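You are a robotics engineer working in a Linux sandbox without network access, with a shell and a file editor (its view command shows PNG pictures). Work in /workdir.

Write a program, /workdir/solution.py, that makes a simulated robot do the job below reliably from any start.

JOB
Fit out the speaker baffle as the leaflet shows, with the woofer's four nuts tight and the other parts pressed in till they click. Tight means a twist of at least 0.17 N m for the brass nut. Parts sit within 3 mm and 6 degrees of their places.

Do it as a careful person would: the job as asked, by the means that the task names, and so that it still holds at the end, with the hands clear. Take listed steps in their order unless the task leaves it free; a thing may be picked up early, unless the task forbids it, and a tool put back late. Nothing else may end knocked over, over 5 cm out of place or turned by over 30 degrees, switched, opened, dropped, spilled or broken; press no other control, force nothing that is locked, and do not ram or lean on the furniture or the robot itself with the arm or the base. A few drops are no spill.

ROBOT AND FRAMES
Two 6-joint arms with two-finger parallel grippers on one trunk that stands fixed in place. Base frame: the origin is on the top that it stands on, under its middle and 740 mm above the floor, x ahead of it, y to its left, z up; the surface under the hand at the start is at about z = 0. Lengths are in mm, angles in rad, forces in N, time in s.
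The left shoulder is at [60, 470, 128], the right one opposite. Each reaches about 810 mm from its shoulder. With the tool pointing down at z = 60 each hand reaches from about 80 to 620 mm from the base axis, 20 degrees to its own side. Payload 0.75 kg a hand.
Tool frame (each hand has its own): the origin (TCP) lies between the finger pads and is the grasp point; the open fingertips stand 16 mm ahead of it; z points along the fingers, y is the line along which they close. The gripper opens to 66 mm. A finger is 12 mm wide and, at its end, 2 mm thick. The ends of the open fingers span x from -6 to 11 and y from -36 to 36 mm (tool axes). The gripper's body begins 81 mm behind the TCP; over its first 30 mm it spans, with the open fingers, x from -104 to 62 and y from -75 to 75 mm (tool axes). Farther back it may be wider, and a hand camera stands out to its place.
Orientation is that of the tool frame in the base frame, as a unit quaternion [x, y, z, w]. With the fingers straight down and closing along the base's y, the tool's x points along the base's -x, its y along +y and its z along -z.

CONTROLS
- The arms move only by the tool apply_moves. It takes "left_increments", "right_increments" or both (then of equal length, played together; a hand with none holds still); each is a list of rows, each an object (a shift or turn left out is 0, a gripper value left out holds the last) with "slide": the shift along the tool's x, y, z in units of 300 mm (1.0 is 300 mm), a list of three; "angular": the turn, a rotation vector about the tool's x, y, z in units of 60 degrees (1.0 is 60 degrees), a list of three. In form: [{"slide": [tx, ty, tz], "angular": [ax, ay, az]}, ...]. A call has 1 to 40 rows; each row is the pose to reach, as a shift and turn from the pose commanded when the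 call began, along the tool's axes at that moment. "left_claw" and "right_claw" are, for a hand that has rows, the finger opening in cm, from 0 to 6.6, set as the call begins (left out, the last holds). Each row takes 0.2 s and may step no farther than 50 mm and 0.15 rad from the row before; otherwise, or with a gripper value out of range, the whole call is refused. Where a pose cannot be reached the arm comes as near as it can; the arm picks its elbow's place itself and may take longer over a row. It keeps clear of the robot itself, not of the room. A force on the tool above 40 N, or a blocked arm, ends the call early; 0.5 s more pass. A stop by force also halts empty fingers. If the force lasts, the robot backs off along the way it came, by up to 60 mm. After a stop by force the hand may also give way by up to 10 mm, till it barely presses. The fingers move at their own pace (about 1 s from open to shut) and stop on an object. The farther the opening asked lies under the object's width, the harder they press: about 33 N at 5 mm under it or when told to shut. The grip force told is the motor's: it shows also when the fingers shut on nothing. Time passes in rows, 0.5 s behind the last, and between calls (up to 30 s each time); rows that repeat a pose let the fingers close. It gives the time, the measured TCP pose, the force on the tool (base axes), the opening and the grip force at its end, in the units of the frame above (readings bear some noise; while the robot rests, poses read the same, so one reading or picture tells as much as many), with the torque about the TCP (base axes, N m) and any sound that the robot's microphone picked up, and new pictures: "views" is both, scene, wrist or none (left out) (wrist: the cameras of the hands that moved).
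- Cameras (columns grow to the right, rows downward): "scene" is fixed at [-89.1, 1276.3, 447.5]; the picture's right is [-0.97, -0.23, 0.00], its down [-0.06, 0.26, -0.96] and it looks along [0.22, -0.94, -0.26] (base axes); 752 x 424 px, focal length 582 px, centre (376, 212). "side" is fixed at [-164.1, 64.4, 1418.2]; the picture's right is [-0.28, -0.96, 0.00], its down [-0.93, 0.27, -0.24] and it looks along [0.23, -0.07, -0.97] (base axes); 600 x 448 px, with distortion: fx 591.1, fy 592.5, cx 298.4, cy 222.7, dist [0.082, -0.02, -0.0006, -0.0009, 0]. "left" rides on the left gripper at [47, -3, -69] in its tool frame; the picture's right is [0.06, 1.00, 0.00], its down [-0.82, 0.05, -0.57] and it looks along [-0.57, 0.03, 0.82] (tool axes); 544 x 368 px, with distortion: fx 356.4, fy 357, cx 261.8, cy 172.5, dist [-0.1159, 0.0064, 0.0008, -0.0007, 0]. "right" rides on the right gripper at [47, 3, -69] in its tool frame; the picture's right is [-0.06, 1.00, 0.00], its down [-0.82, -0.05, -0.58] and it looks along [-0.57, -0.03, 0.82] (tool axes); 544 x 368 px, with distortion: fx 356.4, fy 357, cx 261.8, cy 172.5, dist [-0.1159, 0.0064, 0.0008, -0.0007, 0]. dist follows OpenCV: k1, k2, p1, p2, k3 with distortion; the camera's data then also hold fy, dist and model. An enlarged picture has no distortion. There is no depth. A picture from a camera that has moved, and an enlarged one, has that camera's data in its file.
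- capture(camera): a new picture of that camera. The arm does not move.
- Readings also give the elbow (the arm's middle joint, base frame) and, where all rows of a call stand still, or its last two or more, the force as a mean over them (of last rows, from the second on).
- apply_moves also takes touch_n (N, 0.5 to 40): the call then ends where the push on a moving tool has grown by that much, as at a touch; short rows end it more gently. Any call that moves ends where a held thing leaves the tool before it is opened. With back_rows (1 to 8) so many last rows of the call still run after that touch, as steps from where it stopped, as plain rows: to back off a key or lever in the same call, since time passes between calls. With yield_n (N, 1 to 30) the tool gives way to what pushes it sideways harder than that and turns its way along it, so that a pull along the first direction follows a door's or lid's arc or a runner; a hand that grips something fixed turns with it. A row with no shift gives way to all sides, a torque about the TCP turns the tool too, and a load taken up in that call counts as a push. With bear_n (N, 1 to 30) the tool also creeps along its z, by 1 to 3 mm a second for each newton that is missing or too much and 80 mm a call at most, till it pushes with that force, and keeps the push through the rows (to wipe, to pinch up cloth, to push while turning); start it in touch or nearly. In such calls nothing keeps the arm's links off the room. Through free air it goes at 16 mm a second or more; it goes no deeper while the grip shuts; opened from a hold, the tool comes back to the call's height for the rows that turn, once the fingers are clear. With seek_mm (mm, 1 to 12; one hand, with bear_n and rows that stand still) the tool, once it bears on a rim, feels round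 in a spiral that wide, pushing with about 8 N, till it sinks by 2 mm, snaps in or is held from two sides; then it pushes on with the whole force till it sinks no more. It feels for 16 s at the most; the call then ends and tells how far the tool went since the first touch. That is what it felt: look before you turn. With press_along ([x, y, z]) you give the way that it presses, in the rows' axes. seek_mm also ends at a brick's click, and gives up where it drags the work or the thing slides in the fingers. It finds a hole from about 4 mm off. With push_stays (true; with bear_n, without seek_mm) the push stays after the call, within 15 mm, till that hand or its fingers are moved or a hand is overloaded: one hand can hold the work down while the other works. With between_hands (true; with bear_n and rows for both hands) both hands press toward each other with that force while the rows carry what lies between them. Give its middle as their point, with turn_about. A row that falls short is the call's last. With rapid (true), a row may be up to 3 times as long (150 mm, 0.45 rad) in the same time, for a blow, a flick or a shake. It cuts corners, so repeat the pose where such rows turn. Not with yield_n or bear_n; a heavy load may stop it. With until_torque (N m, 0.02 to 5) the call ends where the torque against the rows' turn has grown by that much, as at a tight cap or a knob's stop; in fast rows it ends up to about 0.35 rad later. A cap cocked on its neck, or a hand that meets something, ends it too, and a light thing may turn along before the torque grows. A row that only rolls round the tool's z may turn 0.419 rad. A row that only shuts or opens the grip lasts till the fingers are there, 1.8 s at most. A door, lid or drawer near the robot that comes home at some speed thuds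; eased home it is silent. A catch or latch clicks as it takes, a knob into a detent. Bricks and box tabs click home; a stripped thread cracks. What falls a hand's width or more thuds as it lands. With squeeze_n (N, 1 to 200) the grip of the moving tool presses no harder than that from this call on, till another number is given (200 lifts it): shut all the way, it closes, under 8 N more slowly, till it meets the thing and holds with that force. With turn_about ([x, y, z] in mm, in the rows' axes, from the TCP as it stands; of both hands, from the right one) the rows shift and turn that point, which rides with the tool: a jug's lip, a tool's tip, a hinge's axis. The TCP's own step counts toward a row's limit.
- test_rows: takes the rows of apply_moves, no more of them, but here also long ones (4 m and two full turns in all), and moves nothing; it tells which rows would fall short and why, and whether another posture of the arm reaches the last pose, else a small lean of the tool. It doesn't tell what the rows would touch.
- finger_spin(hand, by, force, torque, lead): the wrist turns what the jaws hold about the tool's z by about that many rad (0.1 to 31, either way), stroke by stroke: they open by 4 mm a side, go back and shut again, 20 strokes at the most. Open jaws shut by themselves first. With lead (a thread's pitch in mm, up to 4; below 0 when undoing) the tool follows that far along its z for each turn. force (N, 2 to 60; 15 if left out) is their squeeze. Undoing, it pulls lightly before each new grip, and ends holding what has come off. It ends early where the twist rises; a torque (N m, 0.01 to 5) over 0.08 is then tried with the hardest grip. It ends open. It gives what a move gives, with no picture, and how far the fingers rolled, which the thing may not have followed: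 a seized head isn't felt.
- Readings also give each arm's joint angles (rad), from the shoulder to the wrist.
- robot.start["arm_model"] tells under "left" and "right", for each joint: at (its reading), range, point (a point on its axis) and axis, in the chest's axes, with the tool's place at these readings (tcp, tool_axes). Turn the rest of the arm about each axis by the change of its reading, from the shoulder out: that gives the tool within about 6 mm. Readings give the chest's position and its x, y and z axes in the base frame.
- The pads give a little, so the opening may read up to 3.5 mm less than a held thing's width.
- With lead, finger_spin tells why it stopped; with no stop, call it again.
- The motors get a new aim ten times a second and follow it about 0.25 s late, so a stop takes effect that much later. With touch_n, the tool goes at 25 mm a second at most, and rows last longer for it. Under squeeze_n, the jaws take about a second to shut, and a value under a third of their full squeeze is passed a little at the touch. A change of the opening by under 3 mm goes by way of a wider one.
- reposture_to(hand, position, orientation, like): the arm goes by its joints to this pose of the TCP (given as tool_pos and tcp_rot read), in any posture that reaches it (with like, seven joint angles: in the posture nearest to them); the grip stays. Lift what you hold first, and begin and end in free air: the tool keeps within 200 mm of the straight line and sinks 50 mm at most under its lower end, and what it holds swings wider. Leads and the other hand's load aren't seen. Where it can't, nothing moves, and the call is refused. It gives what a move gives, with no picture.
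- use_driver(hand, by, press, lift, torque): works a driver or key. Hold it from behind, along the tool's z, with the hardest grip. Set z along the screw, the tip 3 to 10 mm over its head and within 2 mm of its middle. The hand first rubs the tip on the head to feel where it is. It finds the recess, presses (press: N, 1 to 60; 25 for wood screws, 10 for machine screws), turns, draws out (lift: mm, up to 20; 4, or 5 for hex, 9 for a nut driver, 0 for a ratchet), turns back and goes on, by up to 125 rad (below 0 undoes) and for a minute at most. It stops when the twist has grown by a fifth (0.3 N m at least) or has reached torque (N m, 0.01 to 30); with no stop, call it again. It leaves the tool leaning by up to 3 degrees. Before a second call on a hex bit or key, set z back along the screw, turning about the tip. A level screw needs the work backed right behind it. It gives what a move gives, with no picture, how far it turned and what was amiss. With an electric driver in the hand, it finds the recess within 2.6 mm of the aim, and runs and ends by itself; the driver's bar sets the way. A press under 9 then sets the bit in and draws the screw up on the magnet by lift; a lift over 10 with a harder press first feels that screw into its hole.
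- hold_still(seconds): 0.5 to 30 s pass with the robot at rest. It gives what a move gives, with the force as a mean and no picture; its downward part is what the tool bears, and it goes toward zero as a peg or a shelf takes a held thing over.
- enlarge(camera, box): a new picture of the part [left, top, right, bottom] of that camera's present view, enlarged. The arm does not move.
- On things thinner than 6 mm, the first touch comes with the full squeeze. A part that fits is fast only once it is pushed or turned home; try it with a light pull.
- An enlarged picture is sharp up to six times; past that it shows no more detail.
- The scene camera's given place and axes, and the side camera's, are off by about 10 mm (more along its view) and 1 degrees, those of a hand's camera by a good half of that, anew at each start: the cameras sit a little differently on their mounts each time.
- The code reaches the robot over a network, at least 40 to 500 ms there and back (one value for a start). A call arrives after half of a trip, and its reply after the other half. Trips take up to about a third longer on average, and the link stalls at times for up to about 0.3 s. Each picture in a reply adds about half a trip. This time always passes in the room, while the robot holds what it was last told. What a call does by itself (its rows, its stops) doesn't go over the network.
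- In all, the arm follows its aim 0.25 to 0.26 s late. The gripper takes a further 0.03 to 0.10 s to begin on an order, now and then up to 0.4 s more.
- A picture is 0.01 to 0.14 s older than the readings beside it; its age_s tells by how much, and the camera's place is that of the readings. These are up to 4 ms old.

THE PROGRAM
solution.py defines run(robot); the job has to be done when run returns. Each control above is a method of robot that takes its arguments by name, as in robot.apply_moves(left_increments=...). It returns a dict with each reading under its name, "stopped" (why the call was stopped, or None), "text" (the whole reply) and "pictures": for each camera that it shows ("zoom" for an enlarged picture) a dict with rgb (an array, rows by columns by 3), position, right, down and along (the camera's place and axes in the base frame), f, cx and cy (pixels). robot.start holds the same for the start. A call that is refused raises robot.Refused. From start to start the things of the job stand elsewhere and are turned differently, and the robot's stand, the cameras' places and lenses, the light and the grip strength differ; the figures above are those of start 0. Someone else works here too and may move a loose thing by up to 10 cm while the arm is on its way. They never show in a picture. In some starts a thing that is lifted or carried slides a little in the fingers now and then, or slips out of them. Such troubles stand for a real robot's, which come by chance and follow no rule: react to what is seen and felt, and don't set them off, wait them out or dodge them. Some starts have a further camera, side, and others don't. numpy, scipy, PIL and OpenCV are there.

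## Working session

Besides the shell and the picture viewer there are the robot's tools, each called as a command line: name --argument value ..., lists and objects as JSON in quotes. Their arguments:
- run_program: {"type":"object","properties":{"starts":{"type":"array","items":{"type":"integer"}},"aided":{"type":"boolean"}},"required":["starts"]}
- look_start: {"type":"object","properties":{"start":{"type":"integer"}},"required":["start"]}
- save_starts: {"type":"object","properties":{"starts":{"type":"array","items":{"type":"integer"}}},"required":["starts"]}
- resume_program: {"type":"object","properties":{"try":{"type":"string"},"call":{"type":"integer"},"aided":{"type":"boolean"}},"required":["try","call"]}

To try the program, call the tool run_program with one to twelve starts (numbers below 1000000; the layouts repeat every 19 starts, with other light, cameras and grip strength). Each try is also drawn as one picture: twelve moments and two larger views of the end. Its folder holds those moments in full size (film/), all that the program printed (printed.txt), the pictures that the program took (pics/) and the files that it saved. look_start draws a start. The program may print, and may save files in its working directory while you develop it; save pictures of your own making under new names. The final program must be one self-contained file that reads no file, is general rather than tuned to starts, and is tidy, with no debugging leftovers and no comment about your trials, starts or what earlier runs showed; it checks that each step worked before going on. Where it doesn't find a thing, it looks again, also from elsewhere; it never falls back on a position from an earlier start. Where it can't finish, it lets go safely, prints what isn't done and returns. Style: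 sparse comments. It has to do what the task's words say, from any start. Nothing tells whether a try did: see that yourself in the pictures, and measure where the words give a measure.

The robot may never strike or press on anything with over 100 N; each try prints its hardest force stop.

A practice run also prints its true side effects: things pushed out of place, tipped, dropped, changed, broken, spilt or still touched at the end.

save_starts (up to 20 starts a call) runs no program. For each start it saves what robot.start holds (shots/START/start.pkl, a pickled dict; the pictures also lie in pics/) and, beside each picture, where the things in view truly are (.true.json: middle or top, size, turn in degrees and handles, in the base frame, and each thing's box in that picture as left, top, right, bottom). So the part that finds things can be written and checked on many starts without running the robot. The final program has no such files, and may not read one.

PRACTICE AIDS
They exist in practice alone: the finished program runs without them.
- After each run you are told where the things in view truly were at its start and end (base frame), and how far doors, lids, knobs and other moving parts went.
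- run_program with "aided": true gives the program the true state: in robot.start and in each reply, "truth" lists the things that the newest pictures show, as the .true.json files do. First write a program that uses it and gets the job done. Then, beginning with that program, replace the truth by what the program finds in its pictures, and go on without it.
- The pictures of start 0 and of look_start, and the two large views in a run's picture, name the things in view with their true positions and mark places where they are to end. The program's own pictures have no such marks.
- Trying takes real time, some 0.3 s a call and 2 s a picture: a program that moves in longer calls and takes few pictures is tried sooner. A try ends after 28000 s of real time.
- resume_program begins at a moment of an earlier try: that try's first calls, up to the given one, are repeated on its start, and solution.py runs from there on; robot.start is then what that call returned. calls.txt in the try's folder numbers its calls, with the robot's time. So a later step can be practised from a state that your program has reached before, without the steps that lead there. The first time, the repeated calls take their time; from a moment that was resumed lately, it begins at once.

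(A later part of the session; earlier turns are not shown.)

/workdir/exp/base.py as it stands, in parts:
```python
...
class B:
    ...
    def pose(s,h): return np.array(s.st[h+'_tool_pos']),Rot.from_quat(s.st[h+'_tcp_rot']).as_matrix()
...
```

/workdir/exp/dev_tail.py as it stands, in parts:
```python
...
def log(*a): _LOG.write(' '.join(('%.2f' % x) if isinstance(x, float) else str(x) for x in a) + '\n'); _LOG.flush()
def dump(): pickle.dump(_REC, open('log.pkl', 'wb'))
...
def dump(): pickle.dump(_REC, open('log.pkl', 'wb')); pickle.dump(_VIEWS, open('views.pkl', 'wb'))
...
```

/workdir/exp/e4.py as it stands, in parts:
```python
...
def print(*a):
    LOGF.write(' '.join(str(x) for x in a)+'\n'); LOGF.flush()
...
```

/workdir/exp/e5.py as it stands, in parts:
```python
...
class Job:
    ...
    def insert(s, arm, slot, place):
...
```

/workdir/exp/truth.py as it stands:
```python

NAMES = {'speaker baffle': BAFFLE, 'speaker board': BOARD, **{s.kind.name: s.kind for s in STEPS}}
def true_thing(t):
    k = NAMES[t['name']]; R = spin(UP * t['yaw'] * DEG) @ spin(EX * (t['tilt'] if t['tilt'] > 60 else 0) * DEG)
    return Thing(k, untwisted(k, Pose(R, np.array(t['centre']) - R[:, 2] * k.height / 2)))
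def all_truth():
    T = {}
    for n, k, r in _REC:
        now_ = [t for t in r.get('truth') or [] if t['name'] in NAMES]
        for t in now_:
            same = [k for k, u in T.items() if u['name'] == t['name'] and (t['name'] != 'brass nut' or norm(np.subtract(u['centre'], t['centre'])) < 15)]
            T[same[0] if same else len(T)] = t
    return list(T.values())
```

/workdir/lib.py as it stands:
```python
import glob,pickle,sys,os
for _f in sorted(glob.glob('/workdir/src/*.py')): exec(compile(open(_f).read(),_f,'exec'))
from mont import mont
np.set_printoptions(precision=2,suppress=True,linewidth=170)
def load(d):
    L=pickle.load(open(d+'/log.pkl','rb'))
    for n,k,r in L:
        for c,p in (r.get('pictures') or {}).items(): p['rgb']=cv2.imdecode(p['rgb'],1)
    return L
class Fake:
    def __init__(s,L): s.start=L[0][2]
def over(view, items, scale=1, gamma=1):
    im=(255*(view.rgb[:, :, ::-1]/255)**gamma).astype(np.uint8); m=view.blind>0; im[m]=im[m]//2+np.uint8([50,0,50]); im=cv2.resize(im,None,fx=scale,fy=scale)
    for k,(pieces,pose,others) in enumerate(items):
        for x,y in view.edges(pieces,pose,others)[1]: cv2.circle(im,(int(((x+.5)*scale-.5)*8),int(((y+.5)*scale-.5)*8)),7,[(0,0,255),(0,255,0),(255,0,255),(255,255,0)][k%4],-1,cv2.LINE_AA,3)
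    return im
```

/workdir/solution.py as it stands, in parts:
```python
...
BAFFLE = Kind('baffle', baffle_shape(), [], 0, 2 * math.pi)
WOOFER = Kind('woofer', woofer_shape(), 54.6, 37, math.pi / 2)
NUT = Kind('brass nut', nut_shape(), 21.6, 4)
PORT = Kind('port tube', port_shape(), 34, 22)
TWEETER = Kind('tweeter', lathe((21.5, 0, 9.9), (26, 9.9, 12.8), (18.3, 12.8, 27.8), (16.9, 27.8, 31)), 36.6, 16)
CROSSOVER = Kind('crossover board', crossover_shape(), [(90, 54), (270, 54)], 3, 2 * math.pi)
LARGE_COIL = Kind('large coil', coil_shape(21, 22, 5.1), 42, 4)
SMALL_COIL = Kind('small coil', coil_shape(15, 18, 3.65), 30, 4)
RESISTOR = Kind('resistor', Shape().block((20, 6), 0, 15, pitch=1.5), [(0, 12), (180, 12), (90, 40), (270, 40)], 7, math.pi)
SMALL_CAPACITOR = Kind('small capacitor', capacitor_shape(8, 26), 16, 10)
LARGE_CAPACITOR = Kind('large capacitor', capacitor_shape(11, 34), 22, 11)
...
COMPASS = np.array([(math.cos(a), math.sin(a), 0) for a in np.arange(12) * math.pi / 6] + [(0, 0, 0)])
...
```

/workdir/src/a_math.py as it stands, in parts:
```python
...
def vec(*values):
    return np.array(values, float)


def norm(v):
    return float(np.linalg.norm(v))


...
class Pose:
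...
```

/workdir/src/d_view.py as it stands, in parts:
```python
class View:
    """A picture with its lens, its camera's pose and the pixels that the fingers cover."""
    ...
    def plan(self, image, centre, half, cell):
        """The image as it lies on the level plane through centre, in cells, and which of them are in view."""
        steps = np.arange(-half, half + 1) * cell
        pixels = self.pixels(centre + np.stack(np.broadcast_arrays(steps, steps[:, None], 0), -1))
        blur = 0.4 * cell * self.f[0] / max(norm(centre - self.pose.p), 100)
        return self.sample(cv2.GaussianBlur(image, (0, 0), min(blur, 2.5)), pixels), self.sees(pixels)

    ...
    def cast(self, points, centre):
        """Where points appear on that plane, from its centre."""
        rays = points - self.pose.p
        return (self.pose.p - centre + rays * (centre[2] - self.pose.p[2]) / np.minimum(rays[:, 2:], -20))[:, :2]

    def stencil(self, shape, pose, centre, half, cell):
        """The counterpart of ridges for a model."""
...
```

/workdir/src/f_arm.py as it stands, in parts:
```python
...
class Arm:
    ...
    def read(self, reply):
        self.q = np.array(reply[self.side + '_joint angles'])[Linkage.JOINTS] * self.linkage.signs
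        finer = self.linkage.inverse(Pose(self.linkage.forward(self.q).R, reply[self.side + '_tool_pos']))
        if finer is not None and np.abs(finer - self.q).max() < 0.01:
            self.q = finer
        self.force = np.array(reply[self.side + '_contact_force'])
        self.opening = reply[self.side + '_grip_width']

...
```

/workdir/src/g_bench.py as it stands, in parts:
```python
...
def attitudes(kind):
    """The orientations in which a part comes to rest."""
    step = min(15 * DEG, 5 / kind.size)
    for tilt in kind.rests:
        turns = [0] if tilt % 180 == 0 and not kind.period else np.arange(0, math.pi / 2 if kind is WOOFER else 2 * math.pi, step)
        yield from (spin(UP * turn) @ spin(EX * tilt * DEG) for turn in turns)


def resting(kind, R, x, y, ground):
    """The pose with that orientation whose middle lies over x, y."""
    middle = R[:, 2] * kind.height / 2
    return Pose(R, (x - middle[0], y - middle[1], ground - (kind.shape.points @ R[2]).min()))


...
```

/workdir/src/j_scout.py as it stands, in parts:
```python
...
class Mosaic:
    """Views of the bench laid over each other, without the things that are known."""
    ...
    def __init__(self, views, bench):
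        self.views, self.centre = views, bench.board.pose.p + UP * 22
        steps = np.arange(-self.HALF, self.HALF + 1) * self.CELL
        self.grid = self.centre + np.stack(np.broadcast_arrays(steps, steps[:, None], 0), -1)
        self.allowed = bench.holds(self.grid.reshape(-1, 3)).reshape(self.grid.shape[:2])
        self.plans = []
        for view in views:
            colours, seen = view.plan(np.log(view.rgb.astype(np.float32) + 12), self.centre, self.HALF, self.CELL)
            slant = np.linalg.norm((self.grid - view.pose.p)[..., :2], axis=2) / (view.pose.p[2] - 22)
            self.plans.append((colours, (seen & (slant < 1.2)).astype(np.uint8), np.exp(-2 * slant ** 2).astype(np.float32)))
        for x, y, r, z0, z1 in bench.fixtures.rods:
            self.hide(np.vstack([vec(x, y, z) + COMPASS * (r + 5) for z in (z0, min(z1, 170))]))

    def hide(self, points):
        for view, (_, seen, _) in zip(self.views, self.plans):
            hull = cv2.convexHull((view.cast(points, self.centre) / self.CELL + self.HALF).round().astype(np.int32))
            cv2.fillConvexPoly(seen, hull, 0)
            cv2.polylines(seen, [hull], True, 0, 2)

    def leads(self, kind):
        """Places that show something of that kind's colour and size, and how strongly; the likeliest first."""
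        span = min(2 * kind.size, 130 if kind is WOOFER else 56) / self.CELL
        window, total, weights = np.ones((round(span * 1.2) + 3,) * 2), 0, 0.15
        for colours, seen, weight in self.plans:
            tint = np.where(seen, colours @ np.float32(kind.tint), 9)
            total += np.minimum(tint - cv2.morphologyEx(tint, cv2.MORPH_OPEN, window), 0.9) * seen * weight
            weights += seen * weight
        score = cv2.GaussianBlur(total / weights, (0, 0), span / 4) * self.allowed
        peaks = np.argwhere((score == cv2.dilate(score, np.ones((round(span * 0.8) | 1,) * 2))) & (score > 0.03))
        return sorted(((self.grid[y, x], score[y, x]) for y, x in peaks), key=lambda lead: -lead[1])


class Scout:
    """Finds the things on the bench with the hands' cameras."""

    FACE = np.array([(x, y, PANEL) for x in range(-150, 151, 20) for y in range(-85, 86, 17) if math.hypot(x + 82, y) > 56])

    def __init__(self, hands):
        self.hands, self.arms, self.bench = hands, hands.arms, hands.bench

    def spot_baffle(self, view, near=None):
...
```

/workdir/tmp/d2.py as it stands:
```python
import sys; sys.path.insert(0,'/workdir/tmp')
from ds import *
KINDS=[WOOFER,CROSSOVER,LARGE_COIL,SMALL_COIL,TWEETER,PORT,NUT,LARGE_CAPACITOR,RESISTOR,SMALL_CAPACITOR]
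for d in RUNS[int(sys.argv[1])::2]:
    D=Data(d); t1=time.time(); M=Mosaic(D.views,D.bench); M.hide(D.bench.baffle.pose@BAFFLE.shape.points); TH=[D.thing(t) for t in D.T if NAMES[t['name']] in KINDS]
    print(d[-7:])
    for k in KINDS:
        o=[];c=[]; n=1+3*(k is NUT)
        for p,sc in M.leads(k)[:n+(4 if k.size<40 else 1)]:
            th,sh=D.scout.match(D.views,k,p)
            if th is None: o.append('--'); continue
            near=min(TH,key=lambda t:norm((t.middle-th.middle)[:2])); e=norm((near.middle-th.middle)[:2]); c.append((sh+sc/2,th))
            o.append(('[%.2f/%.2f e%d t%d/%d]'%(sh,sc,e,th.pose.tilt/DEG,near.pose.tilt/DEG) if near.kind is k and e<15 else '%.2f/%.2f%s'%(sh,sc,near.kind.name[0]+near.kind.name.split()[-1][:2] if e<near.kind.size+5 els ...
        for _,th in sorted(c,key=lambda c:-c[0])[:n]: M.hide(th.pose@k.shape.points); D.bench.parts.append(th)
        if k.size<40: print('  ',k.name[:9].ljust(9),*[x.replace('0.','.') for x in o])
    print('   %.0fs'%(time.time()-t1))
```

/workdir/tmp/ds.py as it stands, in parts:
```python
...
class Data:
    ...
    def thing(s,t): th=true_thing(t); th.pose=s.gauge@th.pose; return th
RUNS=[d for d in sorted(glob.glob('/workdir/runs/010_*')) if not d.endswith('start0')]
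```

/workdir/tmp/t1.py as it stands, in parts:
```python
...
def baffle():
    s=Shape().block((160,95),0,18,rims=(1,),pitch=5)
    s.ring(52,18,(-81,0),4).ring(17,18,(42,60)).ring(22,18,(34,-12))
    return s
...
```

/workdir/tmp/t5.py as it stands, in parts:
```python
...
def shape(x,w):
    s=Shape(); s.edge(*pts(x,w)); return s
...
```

View /workdir/tmp/m.png

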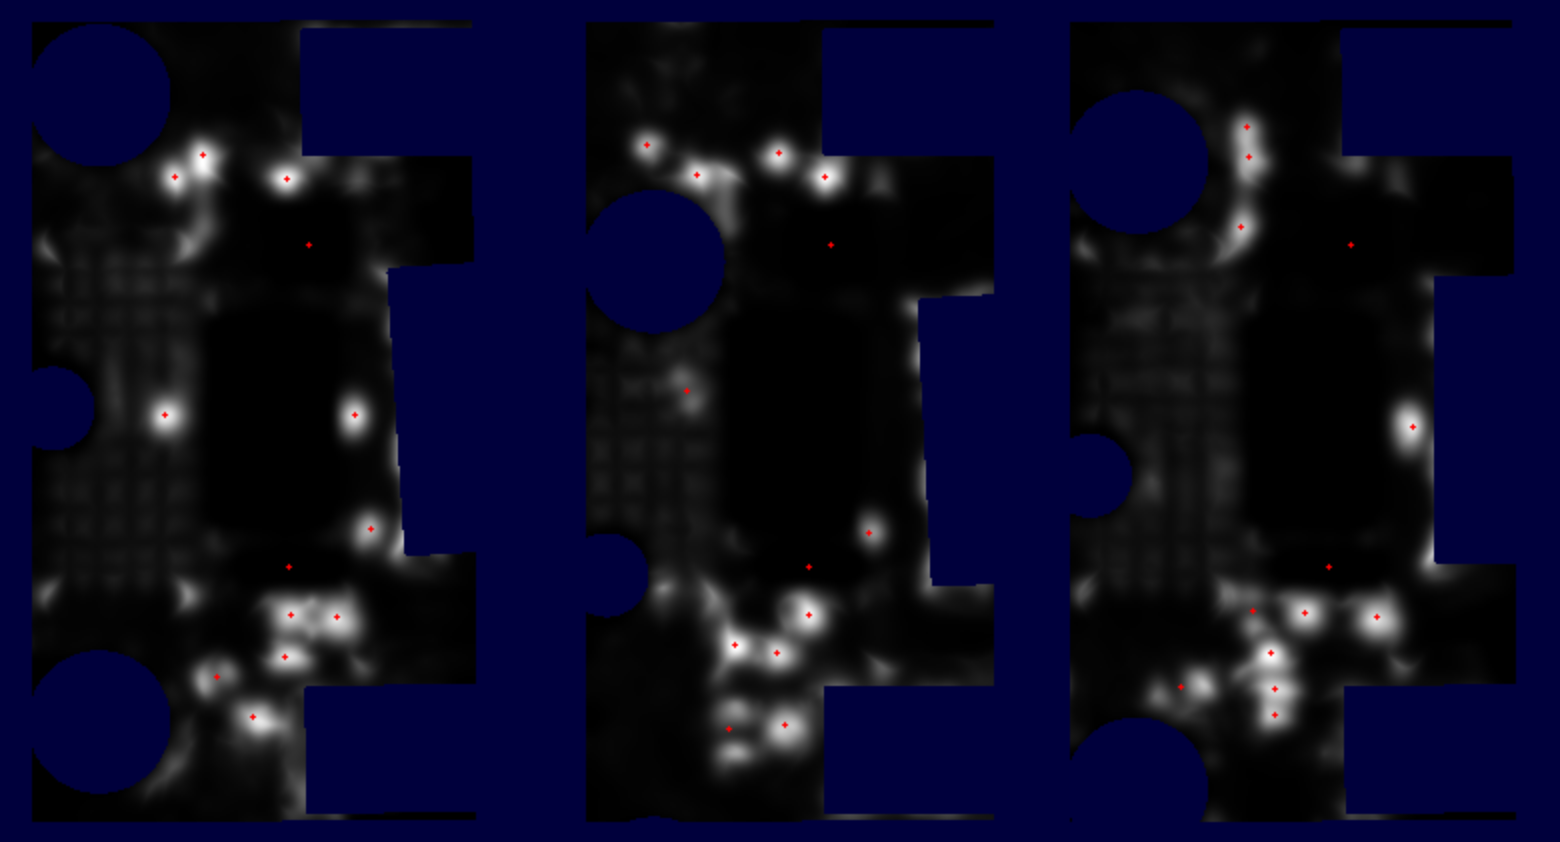

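```bash
cd /workdir && python3 - <<'E'
s=open('src/j_scout.py').read()
a=s.index("        self.plans = []\n"); b=s.index("        for x, y, r, z0, z1 in bench.fixtures.rods:")
s=s[:a]+'''        self.layers, self.weights = [], []
        for view in views:
            colours, seen = view.plan(np.log(view.rgb.astype(np.float32) + 12), self.centre, self.HALF, self.CELL)
            slant = np.linalg.norm((self.grid - view.pose.p)[..., :2], axis=2) / (view.pose.p[2] - 22)
            seen = cv2.erode(np.float32(seen & (slant < 1.2)), np.ones((3, 3)))
            free = (seen * self.allowed)[..., None] + np.zeros(3, np.float32)
            usual = cv2.blur(colours * free, (45, 45)) / (cv2.blur(free, (45, 45)) + 1e-4)
            gx, gy = cv2.Sobel(colours, -1, 1, 0) / 8, cv2.Sobel(colours, -1, 0, 1) / 8
            slopes = [(u * v).sum(2) / ((gx * gx + gy * gy).sum(2) + 0.015) for u, v in ((gx, gx), (gy, gy), (gx, gy))]
            self.layers.append(np.dstack([colours - usual, *slopes]))
            self.weights.append(seen * np.exp(-2 * slant ** 2).astype(np.float32))
'''+s[b:]
a=s.index("    def hide(self, points):"); b=s.index("class Scout:")
s=s[:a]+'''    def hide(self, points):
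        for view, weight in zip(self.views, self.weights):
            hull = cv2.convexHull((view.cast(points, self.centre) / self.CELL + self.HALF).round().astype(np.int32))
            cv2.fillConvexPoly(weight, hull, 0)
            cv2.polylines(weight, [hull], True, 0, 3)

    def leads(self, kind):
        """Places that have that kind's colour and edges all round; the likeliest first."""
        mean = sum(layer * weight[..., None] for layer, weight in zip(self.layers, self.weights)) / (sum(self.weights) + 0.1)[..., None]
        size = kind.size / self.CELL
        tint = cv2.GaussianBlur(mean[..., :3] @ np.float32(kind.tint), (0, 0), size * 0.45)
        xx, yy, xy = cv2.GaussianBlur(mean[..., 3:], (0, 0), 1.5 + size * 0.7).transpose(2, 0, 1)
        score = (xx + yy - np.hypot(xx - yy, 2 * xy)) * (tint + 0.08) * self.allowed
        peaks = np.argwhere((score == cv2.dilate(score, np.ones((round(size * 2) | 1,) * 2))) & (score > 0.004))
        return sorted(((self.grid[y, x], score[y, x]) for y, x in peaks), key=lambda lead: -lead[1])


'''+s[b:]
open('src/j_scout.py','w').write(s)
s=open('tmp/d2.py').read()
s=s.replace("c.append((sh+sc/2,th))","c.append((sh+sc/2,th)) if all(norm(th.middle-x.middle)>15 for _,x in c) else 0").replace("%.2f/%.2f","%.2f/%.3f")
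open('tmp/d2.py','w').write(s)
E
(python3 tmp/d2.py 0 > tmp/o0 2>&1 & python3 tmp/d2.py 1 > tmp/o1 2>&1; wait); cat tmp/o0 tmp/o1
```

```text
_start1
   large coi [.81/.468 e0 t1/0] .34/.293sco .33/.163bnu .21/.130bnu .36/.098ttw
   small coi [.79/.440 e0 t0/0] .53/.268 .29/.214bnu .41/.194bnu .42/.150bnu
   tweeter   .30/.184ptu [.71/.161 e0 t0/0] .18/.095bnu .24/.084 .18/.071
   port tube [.54/.141 e0 t0/0] .32/.074 .29/.067 .19/.062 .30/.061
   brass nut [.81/.558 e0 t0/0] [.88/.466 e0 t0/0] [.55/.394 e0 t89/90] [.81/.362 e0 t0/0] .32/.140sca .41/.066 .46/.064 .45/.057
   large cap [.66/.138 e1 t0/0] .19/.059 .33/.058 .35/.050 .37/.044
   resistor  .39/.080 .31/.078 .31/.075 .50/.072 .50/.068
   small cap [.50/.119 e1 t0/0] .36/.068 .42/.054 .35/.053 .57/.048rre
   47s
start11
   large coi [.82/.405 e0 t0/0] .40/.293sco .26/.182 .41/.129 .35/.127
   small coi [.77/.436 e0 t0/0] .31/.272bnu .33/.213bnu .38/.184sca .31/.163bnu
   tweeter   .31/.286ptu [.73/.108 e0 t0/0] .11/.107 .17/.082sca .26/.071
   port tube [.65/.202 e0 t0/0] .35/.082 .23/.065 .32/.057 .31/.050
   brass nut [.79/.451 e0 t0/0] [.79/.444 e0 t0/0] .36/.404sca [.80/.381 e1 t0/0] [.84/.371 e0 t0/0] .50/.082 .38/.069 .28/.064
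   large cap [.70/.229 e0 t0/0] .39/.062 .28/.035ptu .38/.031 .43/.029bnu
   resistor  .46/.119 .44/.088 .25/.069 .48/.065 .42/.056
   small cap [.46/.368 e1 t90/90] .35/.069 .38/.058 .37/.047 .34/.045
   45s
start15
   large coi [.86/.370 e0 t1/0] .28/.338sco .22/.183sca .21/.090bnu .27/.078bnu
   small coi [.84/.497 e0 t0/0] .42/.251sca .29/.173bnu .41/.125bnu .35/.113bnu
   tweeter   [.54/.287 e0 t2/0] .41/.265ptu .13/.075 .21/.062lca .13/.056bnu
   port tube [.58/.178 e0 t0/0] .47/.054 .22/.049 .19/.044lca .29/.043
   brass nut .40/.498sca [.74/.385 e0 t0/0] [.71/.278 e0 t0/0] [.72/.258 e1 t0/0] [.67/.251 e1 t0/0] .36/.058 .36/.054 .40/.049
   large cap [.66/.081 e1 t0/0] .35/.056 .24/.050 .31/.029 .26/.029
   resistor  .52/.167 .47/.156sca .42/.114 .53/.078wwo .32/.073ptu
   small cap [.50/.429 e0 t90/90] .36/.054 .47/.050 .32/.046 .33/.044
   44s
start18
   large coi [.77/.473 e1 t1/0] .26/.310sco .28/.124 .21/.107 .26/.088bnu
   small coi [.80/.457 e1 t0/0] .38/.218bnu .32/.184bnu .31/.155bnu .30/.149bnu
   tweeter   [.77/.116 e2 t0/0] .21/.097 .18/.075ptu .34/.071 .19/.070
   port tube .35/.073 .28/.069 .27/.069 .16/.062 .29/.055
   brass nut [.81/.457 e1 t0/0] [.83/.420 e1 t0/0] [.85/.382 e1 t0/0] [.83/.350 e0 t0/0] .34/.271sca .50/.071 .26/.066 .42/.051
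   large cap [.53/.182 e1 t0/0] .26/.047sca .22/.043 .33/.036 .32/.032sco
   resistor  .43/.063 .18/.056 .46/.055 .65/.054 .18/.053
   small cap [.59/.215 e0 t0/0] .38/.067 .25/.063 .36/.052 .34/.049
   48s
_start5
   large coi [.82/.337 e0 t0/0] .31/.226sco .26/.161bnu .43/.121ttw .36/.074
   small coi [.74/.330 e0 t0/0] .31/.283bnu .37/.129ttw .36/.111bnu .35/.086
   tweeter   [.74/.163 e0 t0/0] .20/.121ptu .17/.117bnu .23/.072lca .22/.062
   port tube [.56/.085 e0 t93/94] .21/.073 .30/.065 .35/.064 .22/.053
   brass nut [.73/.506 e0 t0/0] [.71/.203 e0 t0/0] .36/.156sca [.74/.113 e0 t0/0] [.74/.095 e1 t0/0] .49/.073 .29/.052rre .49/.050
   large cap [.59/.124 e0 t0/0] .36/.040 .39/.037rre .40/.033bnu .33/.026
   resistor  .51/.111 .39/.070 .44/.056 [.73/.046 e1 t179/0] .25/.033cbo
   small cap [.52/.127 e1 t0/0] .42/.074 .32/.047 .27/.047 .42/.045
   45s
_start9
   large coi [.77/.421 e1 t1/0] .29/.195sco .21/.123 .20/.097bnu .31/.097bnu
   small coi [.74/.307 e1 t0/0] .28/.207bnu .31/.185bnu .48/.154 .22/.094sca
   tweeter   .32/.181ptu [.62/.106 e1 t0/0] .18/.062 .14/.052bnu .29/.050
   port tube [.47/.131 e1 t1/0] .25/.063 .41/.059 .36/.052 .33/.035
   brass nut [.81/.432 e0 t0/0] [.79/.372 e1 t0/0] [.78/.313 e1 t0/0] [.80/.231 e2 t0/0] .35/.148sca .32/.048 .36/.042 .25/.041
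   large cap [.55/.104 e1 t0/0] .33/.061 .28/.060sca .34/.059 .36/.050
   resistor  .25/.080sca .42/.072 [.79/.070 e1 t0/0] .69/.068 .55/.060
   small cap [.55/.122 e1 t179/0] .29/.043 .27/.041 .36/.040 .29/.040
   46s
start10
   large coi [.80/.432 e0 t1/0] .23/.203bnu .33/.179bnu .31/.164sco .21/.109bnu
   small coi .34/.317bnu .35/.286bnu [.79/.273 e2 t1/0] .38/.192bnu .35/.183bnu
   tweeter   [.64/.168 e0 t0/0] .24/.154ptu .17/.130bnu .09/.066bnu .25/.060
   port tube [.50/.114 e0 t0/0] .38/.097 .43/.067 .23/.059 .32/.054
   brass nut [.86/.605 e0 t0/0] [.81/.497 e1 t0/0] [.88/.443 e0 t0/0] [.83/.435 e1 t0/0] .34/.177sca .42/.078 .58/.070rre .25/.051
   large cap [.46/.152 e0 t0/0] .41/.069 .22/.038 .16/.036 .04/.030
   resistor  .51/.129 .54/.092 .33/.086wwo [.78/.079 e1 t177/0] .21/.075
   small cap [.43/.148 e2 t179/0] .38/.079 .32/.048bnu .30/.047 .33/.047
   50s
start14
   large coi [.79/.470 e1 t1/0] .30/.314sco .25/.140bnu .30/.137bnu .31/.124
   small coi [.78/.472 e0 t0/0] .26/.278bnu .37/.223bnu .30/.220bnu .23/.180bnu
   tweeter   .27/.210ptu [.72/.169 e0 t0/0] .27/.099 .13/.086bnu .31/.072
   port tube [.60/.150 e0 t0/0] .39/.099 .33/.075 .34/.053 .19/.050bnu
   brass nut [.80/.580 e0 t0/0] [.85/.509 e1 t0/0] [.81/.500 e0 t0/0] [.74/.428 e0 t0/0] .34/.226sca .46/.076 .34/.062 .42/.056
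   large cap [.56/.134 e0 t0/0] .35/.050 .27/.047 .35/.036rre .25/.029
   resistor  .16/.087 .52/.084 .54/.077 .48/.070 .65/.067
   small cap [.51/.185 e2 t179/0] .37/.076 .29/.064 .32/.052 .30/.049rre
   47s
start16
   large coi [.77/.454 e0 t0/0] .38/.232sco .19/.155bnu .22/.117bnu .23/.095bnu
   small coi [.77/.353 e1 t0/0] .33/.279bnu .31/.201bnu .25/.164bnu .38/.160bnu
   tweeter   .28/.293ptu [.54/.253 e0 t1/0] .23/.105lca .20/.086 .16/.071bnu
   port tube [.60/.206 e0 t0/0] .36/.075 .22/.068 .44/.054 .32/.052
   brass nut [.73/.387 e1 t0/0] [.78/.364 e1 t0/0] [.82/.349 e1 t0/0] [.76/.289 e0 t0/0] .39/.144sca .37/.093 .44/.053 .53/.049lca
   large cap [.47/.287 e7 t89/90] .43/.060sca .24/.054 .33/.048 .22/.031
   resistor  .37/.112 .70/.064 .26/.057sca .56/.056 .47/.054
   small cap [.58/.118 e0 t179/0] .32/.083 .36/.050 .29/.050 .38/.042
   44s
_start2
   large coi [.75/.360 e2 t4/0] .28/.293sco .39/.134 .47/.122ttw .24/.121
   small coi [.78/.440 e0 t0/0] .29/.208bnu .34/.181bnu .31/.152bnu .40/.129
   tweeter   .23/.172lca .27/.139ptu [.69/.136 e0 t0/0] .12/.072bnu .21/.067
   port tube .37/.143 [.63/.105 e0 t0/0] .29/.051 .17/.049bnu .30/.047
   brass nut [.84/.420 e0 t0/0] [.77/.371 e1 t0/0] [.83/.354 e0 t0/0] [.77/.108 e0 t0/0] .35/.108sca .49/.089 .32/.080lca .44/.078
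   large cap [.52/.371 e0 t89/90] .49/.049 .31/.043 .31/.042 .32/.038
   resistor  .30/.172 .53/.123 .45/.108 .49/.060 [.83/.054 e0 t90/90]
   small cap .41/.090 [.47/.085 e14 t178/0] .24/.077 .24/.054 .42/.051
   44s
_start7
   large coi [.82/.373 e0 t0/0] .28/.362sco .26/.162bnu .22/.132bnu .22/.130bnu
   small coi [.46/.536 e0 t0/0] .36/.244bnu .38/.243bnu .30/.237bnu .37/.203bnu
   tweeter   [.70/.110 e1 t0/0] .14/.100 .14/.073bnu .18/.066bnu .19/.064ptu
   port tube .17/.061bnu .36/.058 .19/.051bnu .09/.050 .22/.049
   brass nut [.78/.536 e0 t179/180] [.83/.469 e0 t0/0] [.69/.445 e1 t0/0] [.87/.432 e0 t0/0] .37/.184sca .43/.063 .42/.052 .49/.049
   large cap [.52/.169 e1 t0/0] .35/.063rre .33/.056sca .30/.036ptu .39/.036
   resistor  .54/.074 .46/.059 .38/.058 .75/.057 .71/.055
   small cap [.52/.155 e0 t0/0] .27/.053bnu .30/.049 .42/.047 .38/.046
   48s
```

```bash
cd /workdir && cat > tmp/d3.py <<'E'
import sys; sys.path.insert(0,'/workdir/tmp')
from ds import *
ims=[]
for d in [r for r in RUNS if r.split('start')[1] in sys.argv[1:]]:
    D=Data(d); t0=time.time(); M=Mosaic(D.views,D.bench); M.hide(D.bench.baffle.pose@BAFFLE.shape.points)
    for t in D.T:
        if NAMES[t['name']] in (WOOFER,CROSSOVER,LARGE_COIL,SMALL_COIL,NUT,TWEETER): th=D.thing(t); M.hide(th.pose@th.kind.shape.points)
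    mean = sum(layer * weight[..., None] for layer, weight in zip(M.layers, M.weights)) / (sum(M.weights) + 0.1)[..., None]
    im=np.clip(128*np.exp(mean[...,2::-1]),0,255).astype(np.uint8); im[~M.allowed]//=2; im=np.ascontiguousarray(im[::-1,70:330]); im=cv2.resize(im,None,fx=2,fy=2)
    for k,col in((RESISTOR,(0,0,255)),(PORT,(255,0,0))):
        for i,(p,s) in enumerate(M.leads(k)[:8]):
            p=(p-M.centre)[:2]/3+M.HALF; cv2.putText(im,str(i),(int((p[0]-70)*2),int((420-p[1])*2)),0,.5,col,2)
    ims.append(im)
cv2.imwrite('/workdir/tmp/m.png',np.hstack(ims))
E
python3 tmp/d3.py 7 14 18
```

```text
(no output)
```

View /workdir/tmp/m.png

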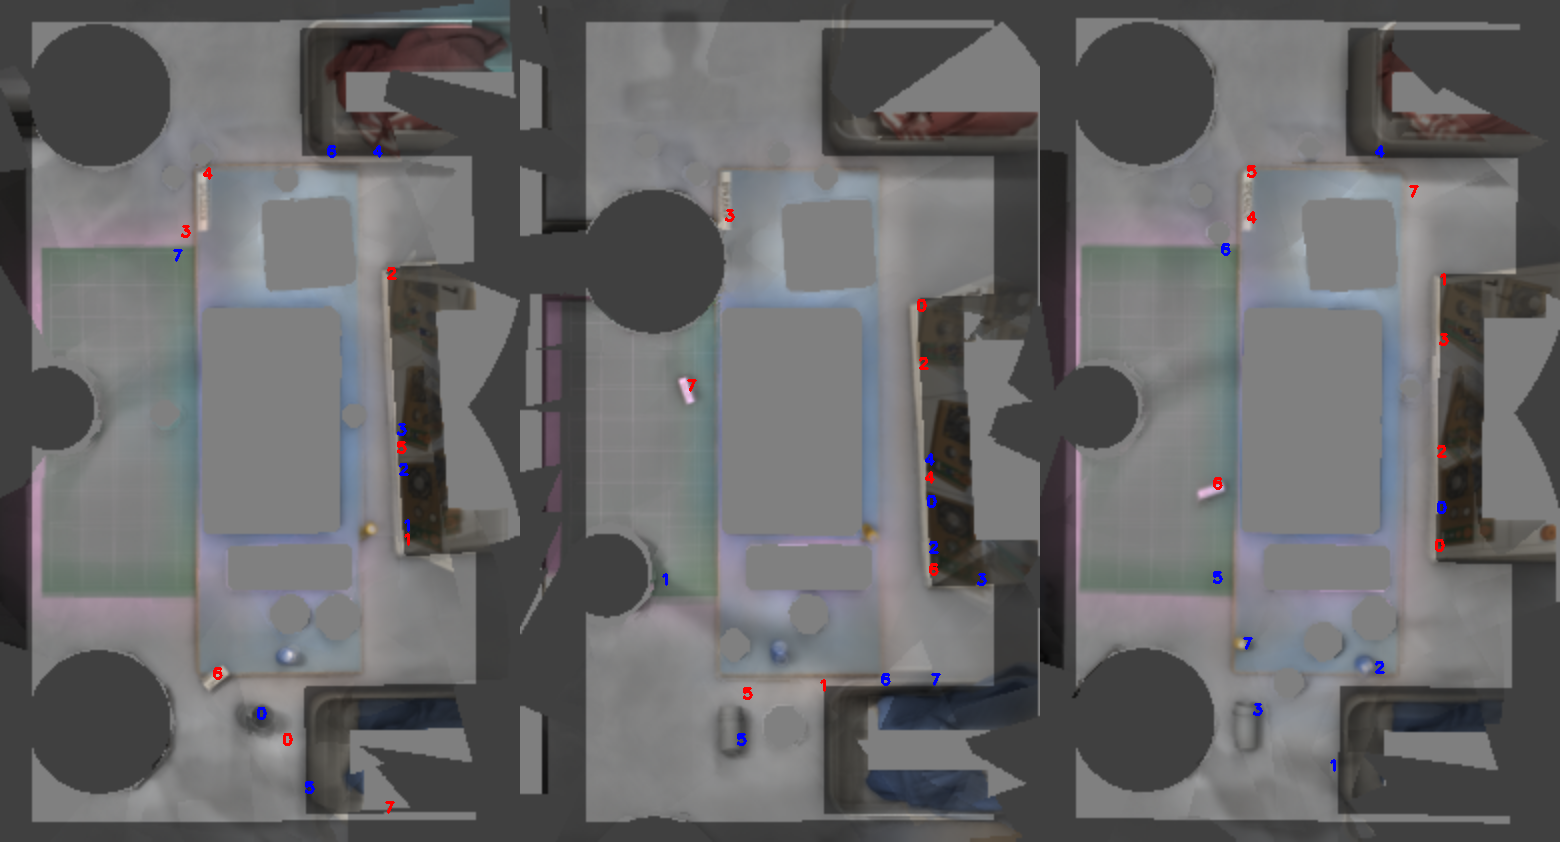

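```bash
cd /workdir && python3 - <<'E'
s=open('src/j_scout.py').read()
s=s.replace("seen = cv2.erode(np.float32(seen & (slant < 1.2)), np.ones((3, 3)))","seen = cv2.erode(np.float32(seen & (slant < 1.2) & self.allowed), np.ones((3, 3)))")
s=s.replace("free = (seen * self.allowed)[..., None] + np.zeros(3, np.float32)","free = np.dstack([seen] * 3)")
s=s.replace("""            self.hide(np.vstack([vec(x, y, z) + COMPASS * (r + 5) for z in (z0, min(z1, 170))]))
""","""            self.hide(np.vstack([vec(x, y, z) + COMPASS * (r + 5) for z in (z0, min(z1, 170))]))
        for box in bench.tubs.blocks:
            self.hide(bench.board.pose @ np.array(list(itertools.product(*zip(box[:3], box[3:])))))
        self.hide(bench.leaflet.pose @ np.array([(x, -4, z) for x in (-214, 214) for z in (0, 200)]))
""")
s=s.replace("(tint + 0.08)","np.minimum(tint + 0.15, 1)")
open('src/j_scout.py','w').write(s)
s=open('tmp/d2.py').read()
s=s.replace("if k.size<40:","if k in (PORT,RESISTOR,SMALL_CAPACITOR,LARGE_CAPACITOR):")
open('tmp/d2.py','w').write(s)
E
(python3 tmp/d2.py 0 > tmp/o0 2>&1 & python3 tmp/d2.py 1 > tmp/o1 2>&1; wait); cat tmp/o0 tmp/o1
```

```text
_start1
   port tube [.57/.138 e0 t0/0] .44/.065 .21/.063 .39/.052bnu .41/.051rre
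   large cap [.66/.162 e1 t0/0] .33/.078 .35/.067 .33/.044rre .19/.044
   resistor  .75/.081 [.80/.079 e1 t90/90] .50/.076 .58/.071 .23/.067sca
   small cap [.50/.141 e1 t0/0] .35/.075 .36/.067 .48/.049bnu .43/.047bnu
   46s
start11
   port tube [.65/.218 e0 t0/0] .23/.077 .32/.074 .31/.072 .40/.063
   large cap [.70/.258 e0 t0/0] .39/.084 .28/.045ptu .38/.040 .49/.039bnu
   resistor  .44/.063sca .71/.061 .28/.059 [.76/.047 e0 t179/0] .40/.039
   small cap [.46/.395 e1 t90/90] .37/.067 .31/.058 .31/.046 .40/.039
   47s
start15
   port tube [.58/.191 e0 t0/0] .19/.061lca .28/.055 .16/.051bnu .28/.051
   large cap [.66/.107 e1 t0/0] .33/.077 .33/.064sca .31/.048 .26/.040
   resistor  .47/.143sca .73/.077 .29/.058 .36/.053 .53/.045
   small cap [.50/.442 e0 t90/90] .37/.077 .32/.067 .36/.054 .19/.045
   45s
start18
   port tube .28/.087 .30/.066ptu .16/.060lca .27/.057 .19/.044
   large cap [.53/.211 e1 t0/0] .32/.060 .30/.059sca .33/.059 .32/.045sco
   resistor  .65/.062 .35/.062sca .19/.062 [.81/.061 e0 t0/0] .65/.059
   small cap [.59/.244 e0 t0/0] .34/.074 .43/.068 .40/.063 .44/.052
   52s
_start5
   port tube [.56/.102 e0 t93/94] .21/.078 .47/.073lca .19/.065bnu .31/.046
   large cap [.59/.154 e0 t0/0] .36/.054 .39/.049rre .40/.049bnu .44/.035rre
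   resistor  .44/.072 [.73/.057 e1 t179/0] .25/.042sca .57/.040 .26/.039cbo
   small cap [.52/.157 e1 t0/0] .30/.069 .38/.062 .36/.041bnu .32/.039
   49s
_start9
   port tube [.47/.135 e1 t1/0] .37/.054 .33/.052 .37/.048 .20/.041lca
   large cap [.55/.132 e1 t0/0] .34/.082 .25/.079sca .34/.046 .22/.045
   resistor  .25/.102sca .69/.089 [.79/.083 e1 t0/0] .60/.077 .20/.070
   small cap [.55/.152 e1 t179/0] .37/.066 .30/.058 .34/.052 .31/.041
   39s
start10
   port tube .38/.124 [.50/.115 e0 t0/0] .20/.070lca .47/.058 .16/.056bnu
   large cap [.46/.182 e0 t0/0] .35/.093 .27/.050 .16/.049 .36/.046
   resistor  [.78/.099 e1 t177/0] .33/.094 .21/.085 .72/.064 .19/.062sca
   small cap [.43/.177 e2 t179/0] .31/.075bnu .30/.068 .32/.064bnu .21/.051
   50s
start14
   port tube [.60/.169 e0 t0/0] .37/.070 .19/.063bnu .47/.046 .38/.044
   large cap [.56/.161 e0 t0/0] .43/.068bnu .27/.059 .35/.051rre .39/.040
   resistor  .48/.085 .65/.082 [.72/.077 e0 t90/0] .30/.066sca .50/.062
   small cap [.51/.214 e2 t179/0] .32/.073 .36/.069 .45/.061 .42/.042
   47s
start16
   port tube [.60/.229 e0 t0/0] .36/.097 .22/.085 .44/.068 .16/.055
   large cap [.47/.317 e7 t89/90] .41/.082sca .33/.069 .25/.046 .33/.039rre
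   resistor  .70/.081 .26/.078sca .56/.064 .33/.063 [.81/.062 e0 t179/0]
   small cap [.58/.143 e0 t179/0] .36/.072 .38/.067 .33/.058 .26/.049
   46s
_start2
   port tube [.63/.109 e0 t0/0] .29/.067 .17/.065bnu .32/.065 .42/.060
   large cap [.52/.237 e0 t89/90] .49/.062 .31/.058 .35/.058 .32/.045
   resistor  .49/.076 [.83/.066 e0 t90/90] .67/.058 .36/.051wwo .48/.051
   small cap [.47/.110 e14 t178/0] .32/.071 .37/.065 .48/.055 .27/.035
   49s
_start7
   port tube .17/.072bnu .19/.069bnu .50/.067 [.45/.062 e0 t92/92] .23/.056
   large cap .35/.084rre .33/.076sca .30/.063ptu .39/.050 [.32/.043 e14 t90/0]
   resistor  [.78/.066 e0 t0/0] .50/.058 .37/.053wwo .33/.042ptu .35/.041ptu
   small cap [.52/.186 e0 t0/0] .30/.069 .29/.067ptu .16/.050ptu .23/.045
   49s
```

```bash
cd /workdir && cat > tmp/d4.py <<'E'
import sys; sys.path.insert(0,'/workdir/tmp')
from ds import *
import copy
KINDS=[WOOFER,CROSSOVER,LARGE_COIL,SMALL_COIL,TWEETER,NUT,LARGE_CAPACITOR,SMALL_CAPACITOR,PORT,RESISTOR]
out={}
for d in RUNS[int(sys.argv[1])::2]:
    D=Data(d); M=Mosaic(D.views,D.bench); M.hide(D.bench.baffle.pose@BAFFLE.shape.points); TH=[D.thing(t) for t in D.T if NAMES[t['name']] in KINDS]
    for k in KINDS:
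        mean = sum(layer * weight[..., None] for layer, weight in zip(M.layers, M.weights)) / (sum(M.weights) + 0.1)[..., None]
        out[d[-2:],k.name]=(mean.astype(np.float16),M.allowed,[(t.middle-M.centre)[:2]/3+M.HALF for t in TH if t.kind is k])
        for t in TH:
            if t.kind is k: M.hide(t.pose@k.shape.points)
pickle.dump(out,open('/tmp/mos%s.pkl'%sys.argv[1],'wb'))
E
(python3 tmp/d4.py 0 & python3 tmp/d4.py 1; wait)
cat > tmp/d5.py <<'E'
import sys; sys.path.insert(0,'/workdir/tmp')
from ds import *
O={**pickle.load(open('/tmp/mos0.pkl','rb')),**pickle.load(open('/tmp/mos1.pkl','rb'))}
KINDS=[WOOFER,CROSSOVER,LARGE_COIL,SMALL_COIL,TWEETER,NUT,LARGE_CAPACITOR,SMALL_CAPACITOR,PORT,RESISTOR]
v=View(dict(rgb=np.zeros((4,4,3)),f=1,cx=1,cy=1),Pose(p=(1,2,3000)))
def leads(k,mean,allowed,mode):
    size=k.size/3; half=math.ceil(size*1.3)+2
    tint = cv2.GaussianBlur(mean[..., :3] @ np.float32(k.tint), (0, 0), size * 0.3)
    xx, yy, xy = cv2.GaussianBlur(mean[..., 3:], (0, 0), 1.5 + size * 0.7).transpose(2, 0, 1); obj=xx + yy - np.hypot(xx - yy, 2 * xy)
    xx,yy,xy=cv2.GaussianBlur(mean[...,3:],(0,0),.6).transpose(2,0,1); R=np.dstack([yy-xx,-2*xy]); best=0
    for A in attitudes(k):
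        st=v.stencil(k.rough,resting(k,A,0,0,0),vec(0,0,22),half,3); n=-st[...,2].sum()/.15
        best=np.maximum(best,cv2.filter2D(R[...,0],-1,st[...,0]/n)+cv2.filter2D(R[...,1],-1,st[...,1]/n))
    score={0:obj*np.minimum(tint+.15,1),1:best,2:best*np.clip(tint+.4,0,1),3:(best+obj)*np.clip(tint+.3,0,1),4:best*obj**.5*np.clip(tint+.3,0,1)}
    res=[]
    for s in score.values():
        s=np.nan_to_num(s)*allowed; pk=np.argwhere((s == cv2.dilate(s, np.ones((round(size * 2) | 1,) * 2))) & (s > 0.004)); res.append(sorted(((vec(x,y),s[y,x]) for y,x in pk),key=lambda l:-l[1]))
    return res
import warnings; warnings.simplefilter('ignore')
for k in KINDS:
    R=[]
    for (d,n),(mean,allowed,T) in O.items():
        if n!=k.name: continue
        R.append([max(next((i for i,(p,s) in enumerate(L) if norm(p-t)*3<10+k.size/2),99) for t in T) for L in leads(k,mean.astype(np.float32),allowed,0)])
    print(k.name.ljust(16),*[''.join(str(min(x,9)) for x in r) for r in np.array(R).T])
E
python3 tmp/d5.py
```

```text
woofer           00000000000 00000000000 00000000000 00000000000 00000000000
crossover board  00000000000 00000000000 00000000000 00000000000 00000000000
large coil       00100000001 00010000000 00000000000 00000000000 00000000000
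small coil       00000020000 10032150102 00000000000 00000020000 00000020000
tweeter          11000101100 00000000000 11000101000 12000101101 11000101000
brass nut        34435333333 94549443655 34434333333 33434333333 33433333333
large capacitor  00000000000 08000010005 00000000000 00000000000 00000000000
small capacitor  00000000000 00031004200 00000001000 00000000000 00000000000
port tube        00090000000 29032934543 00000000091 00019000091 00009000091
resistor         02911101100 01000000010 01100000000 01200000000 01100000000
```

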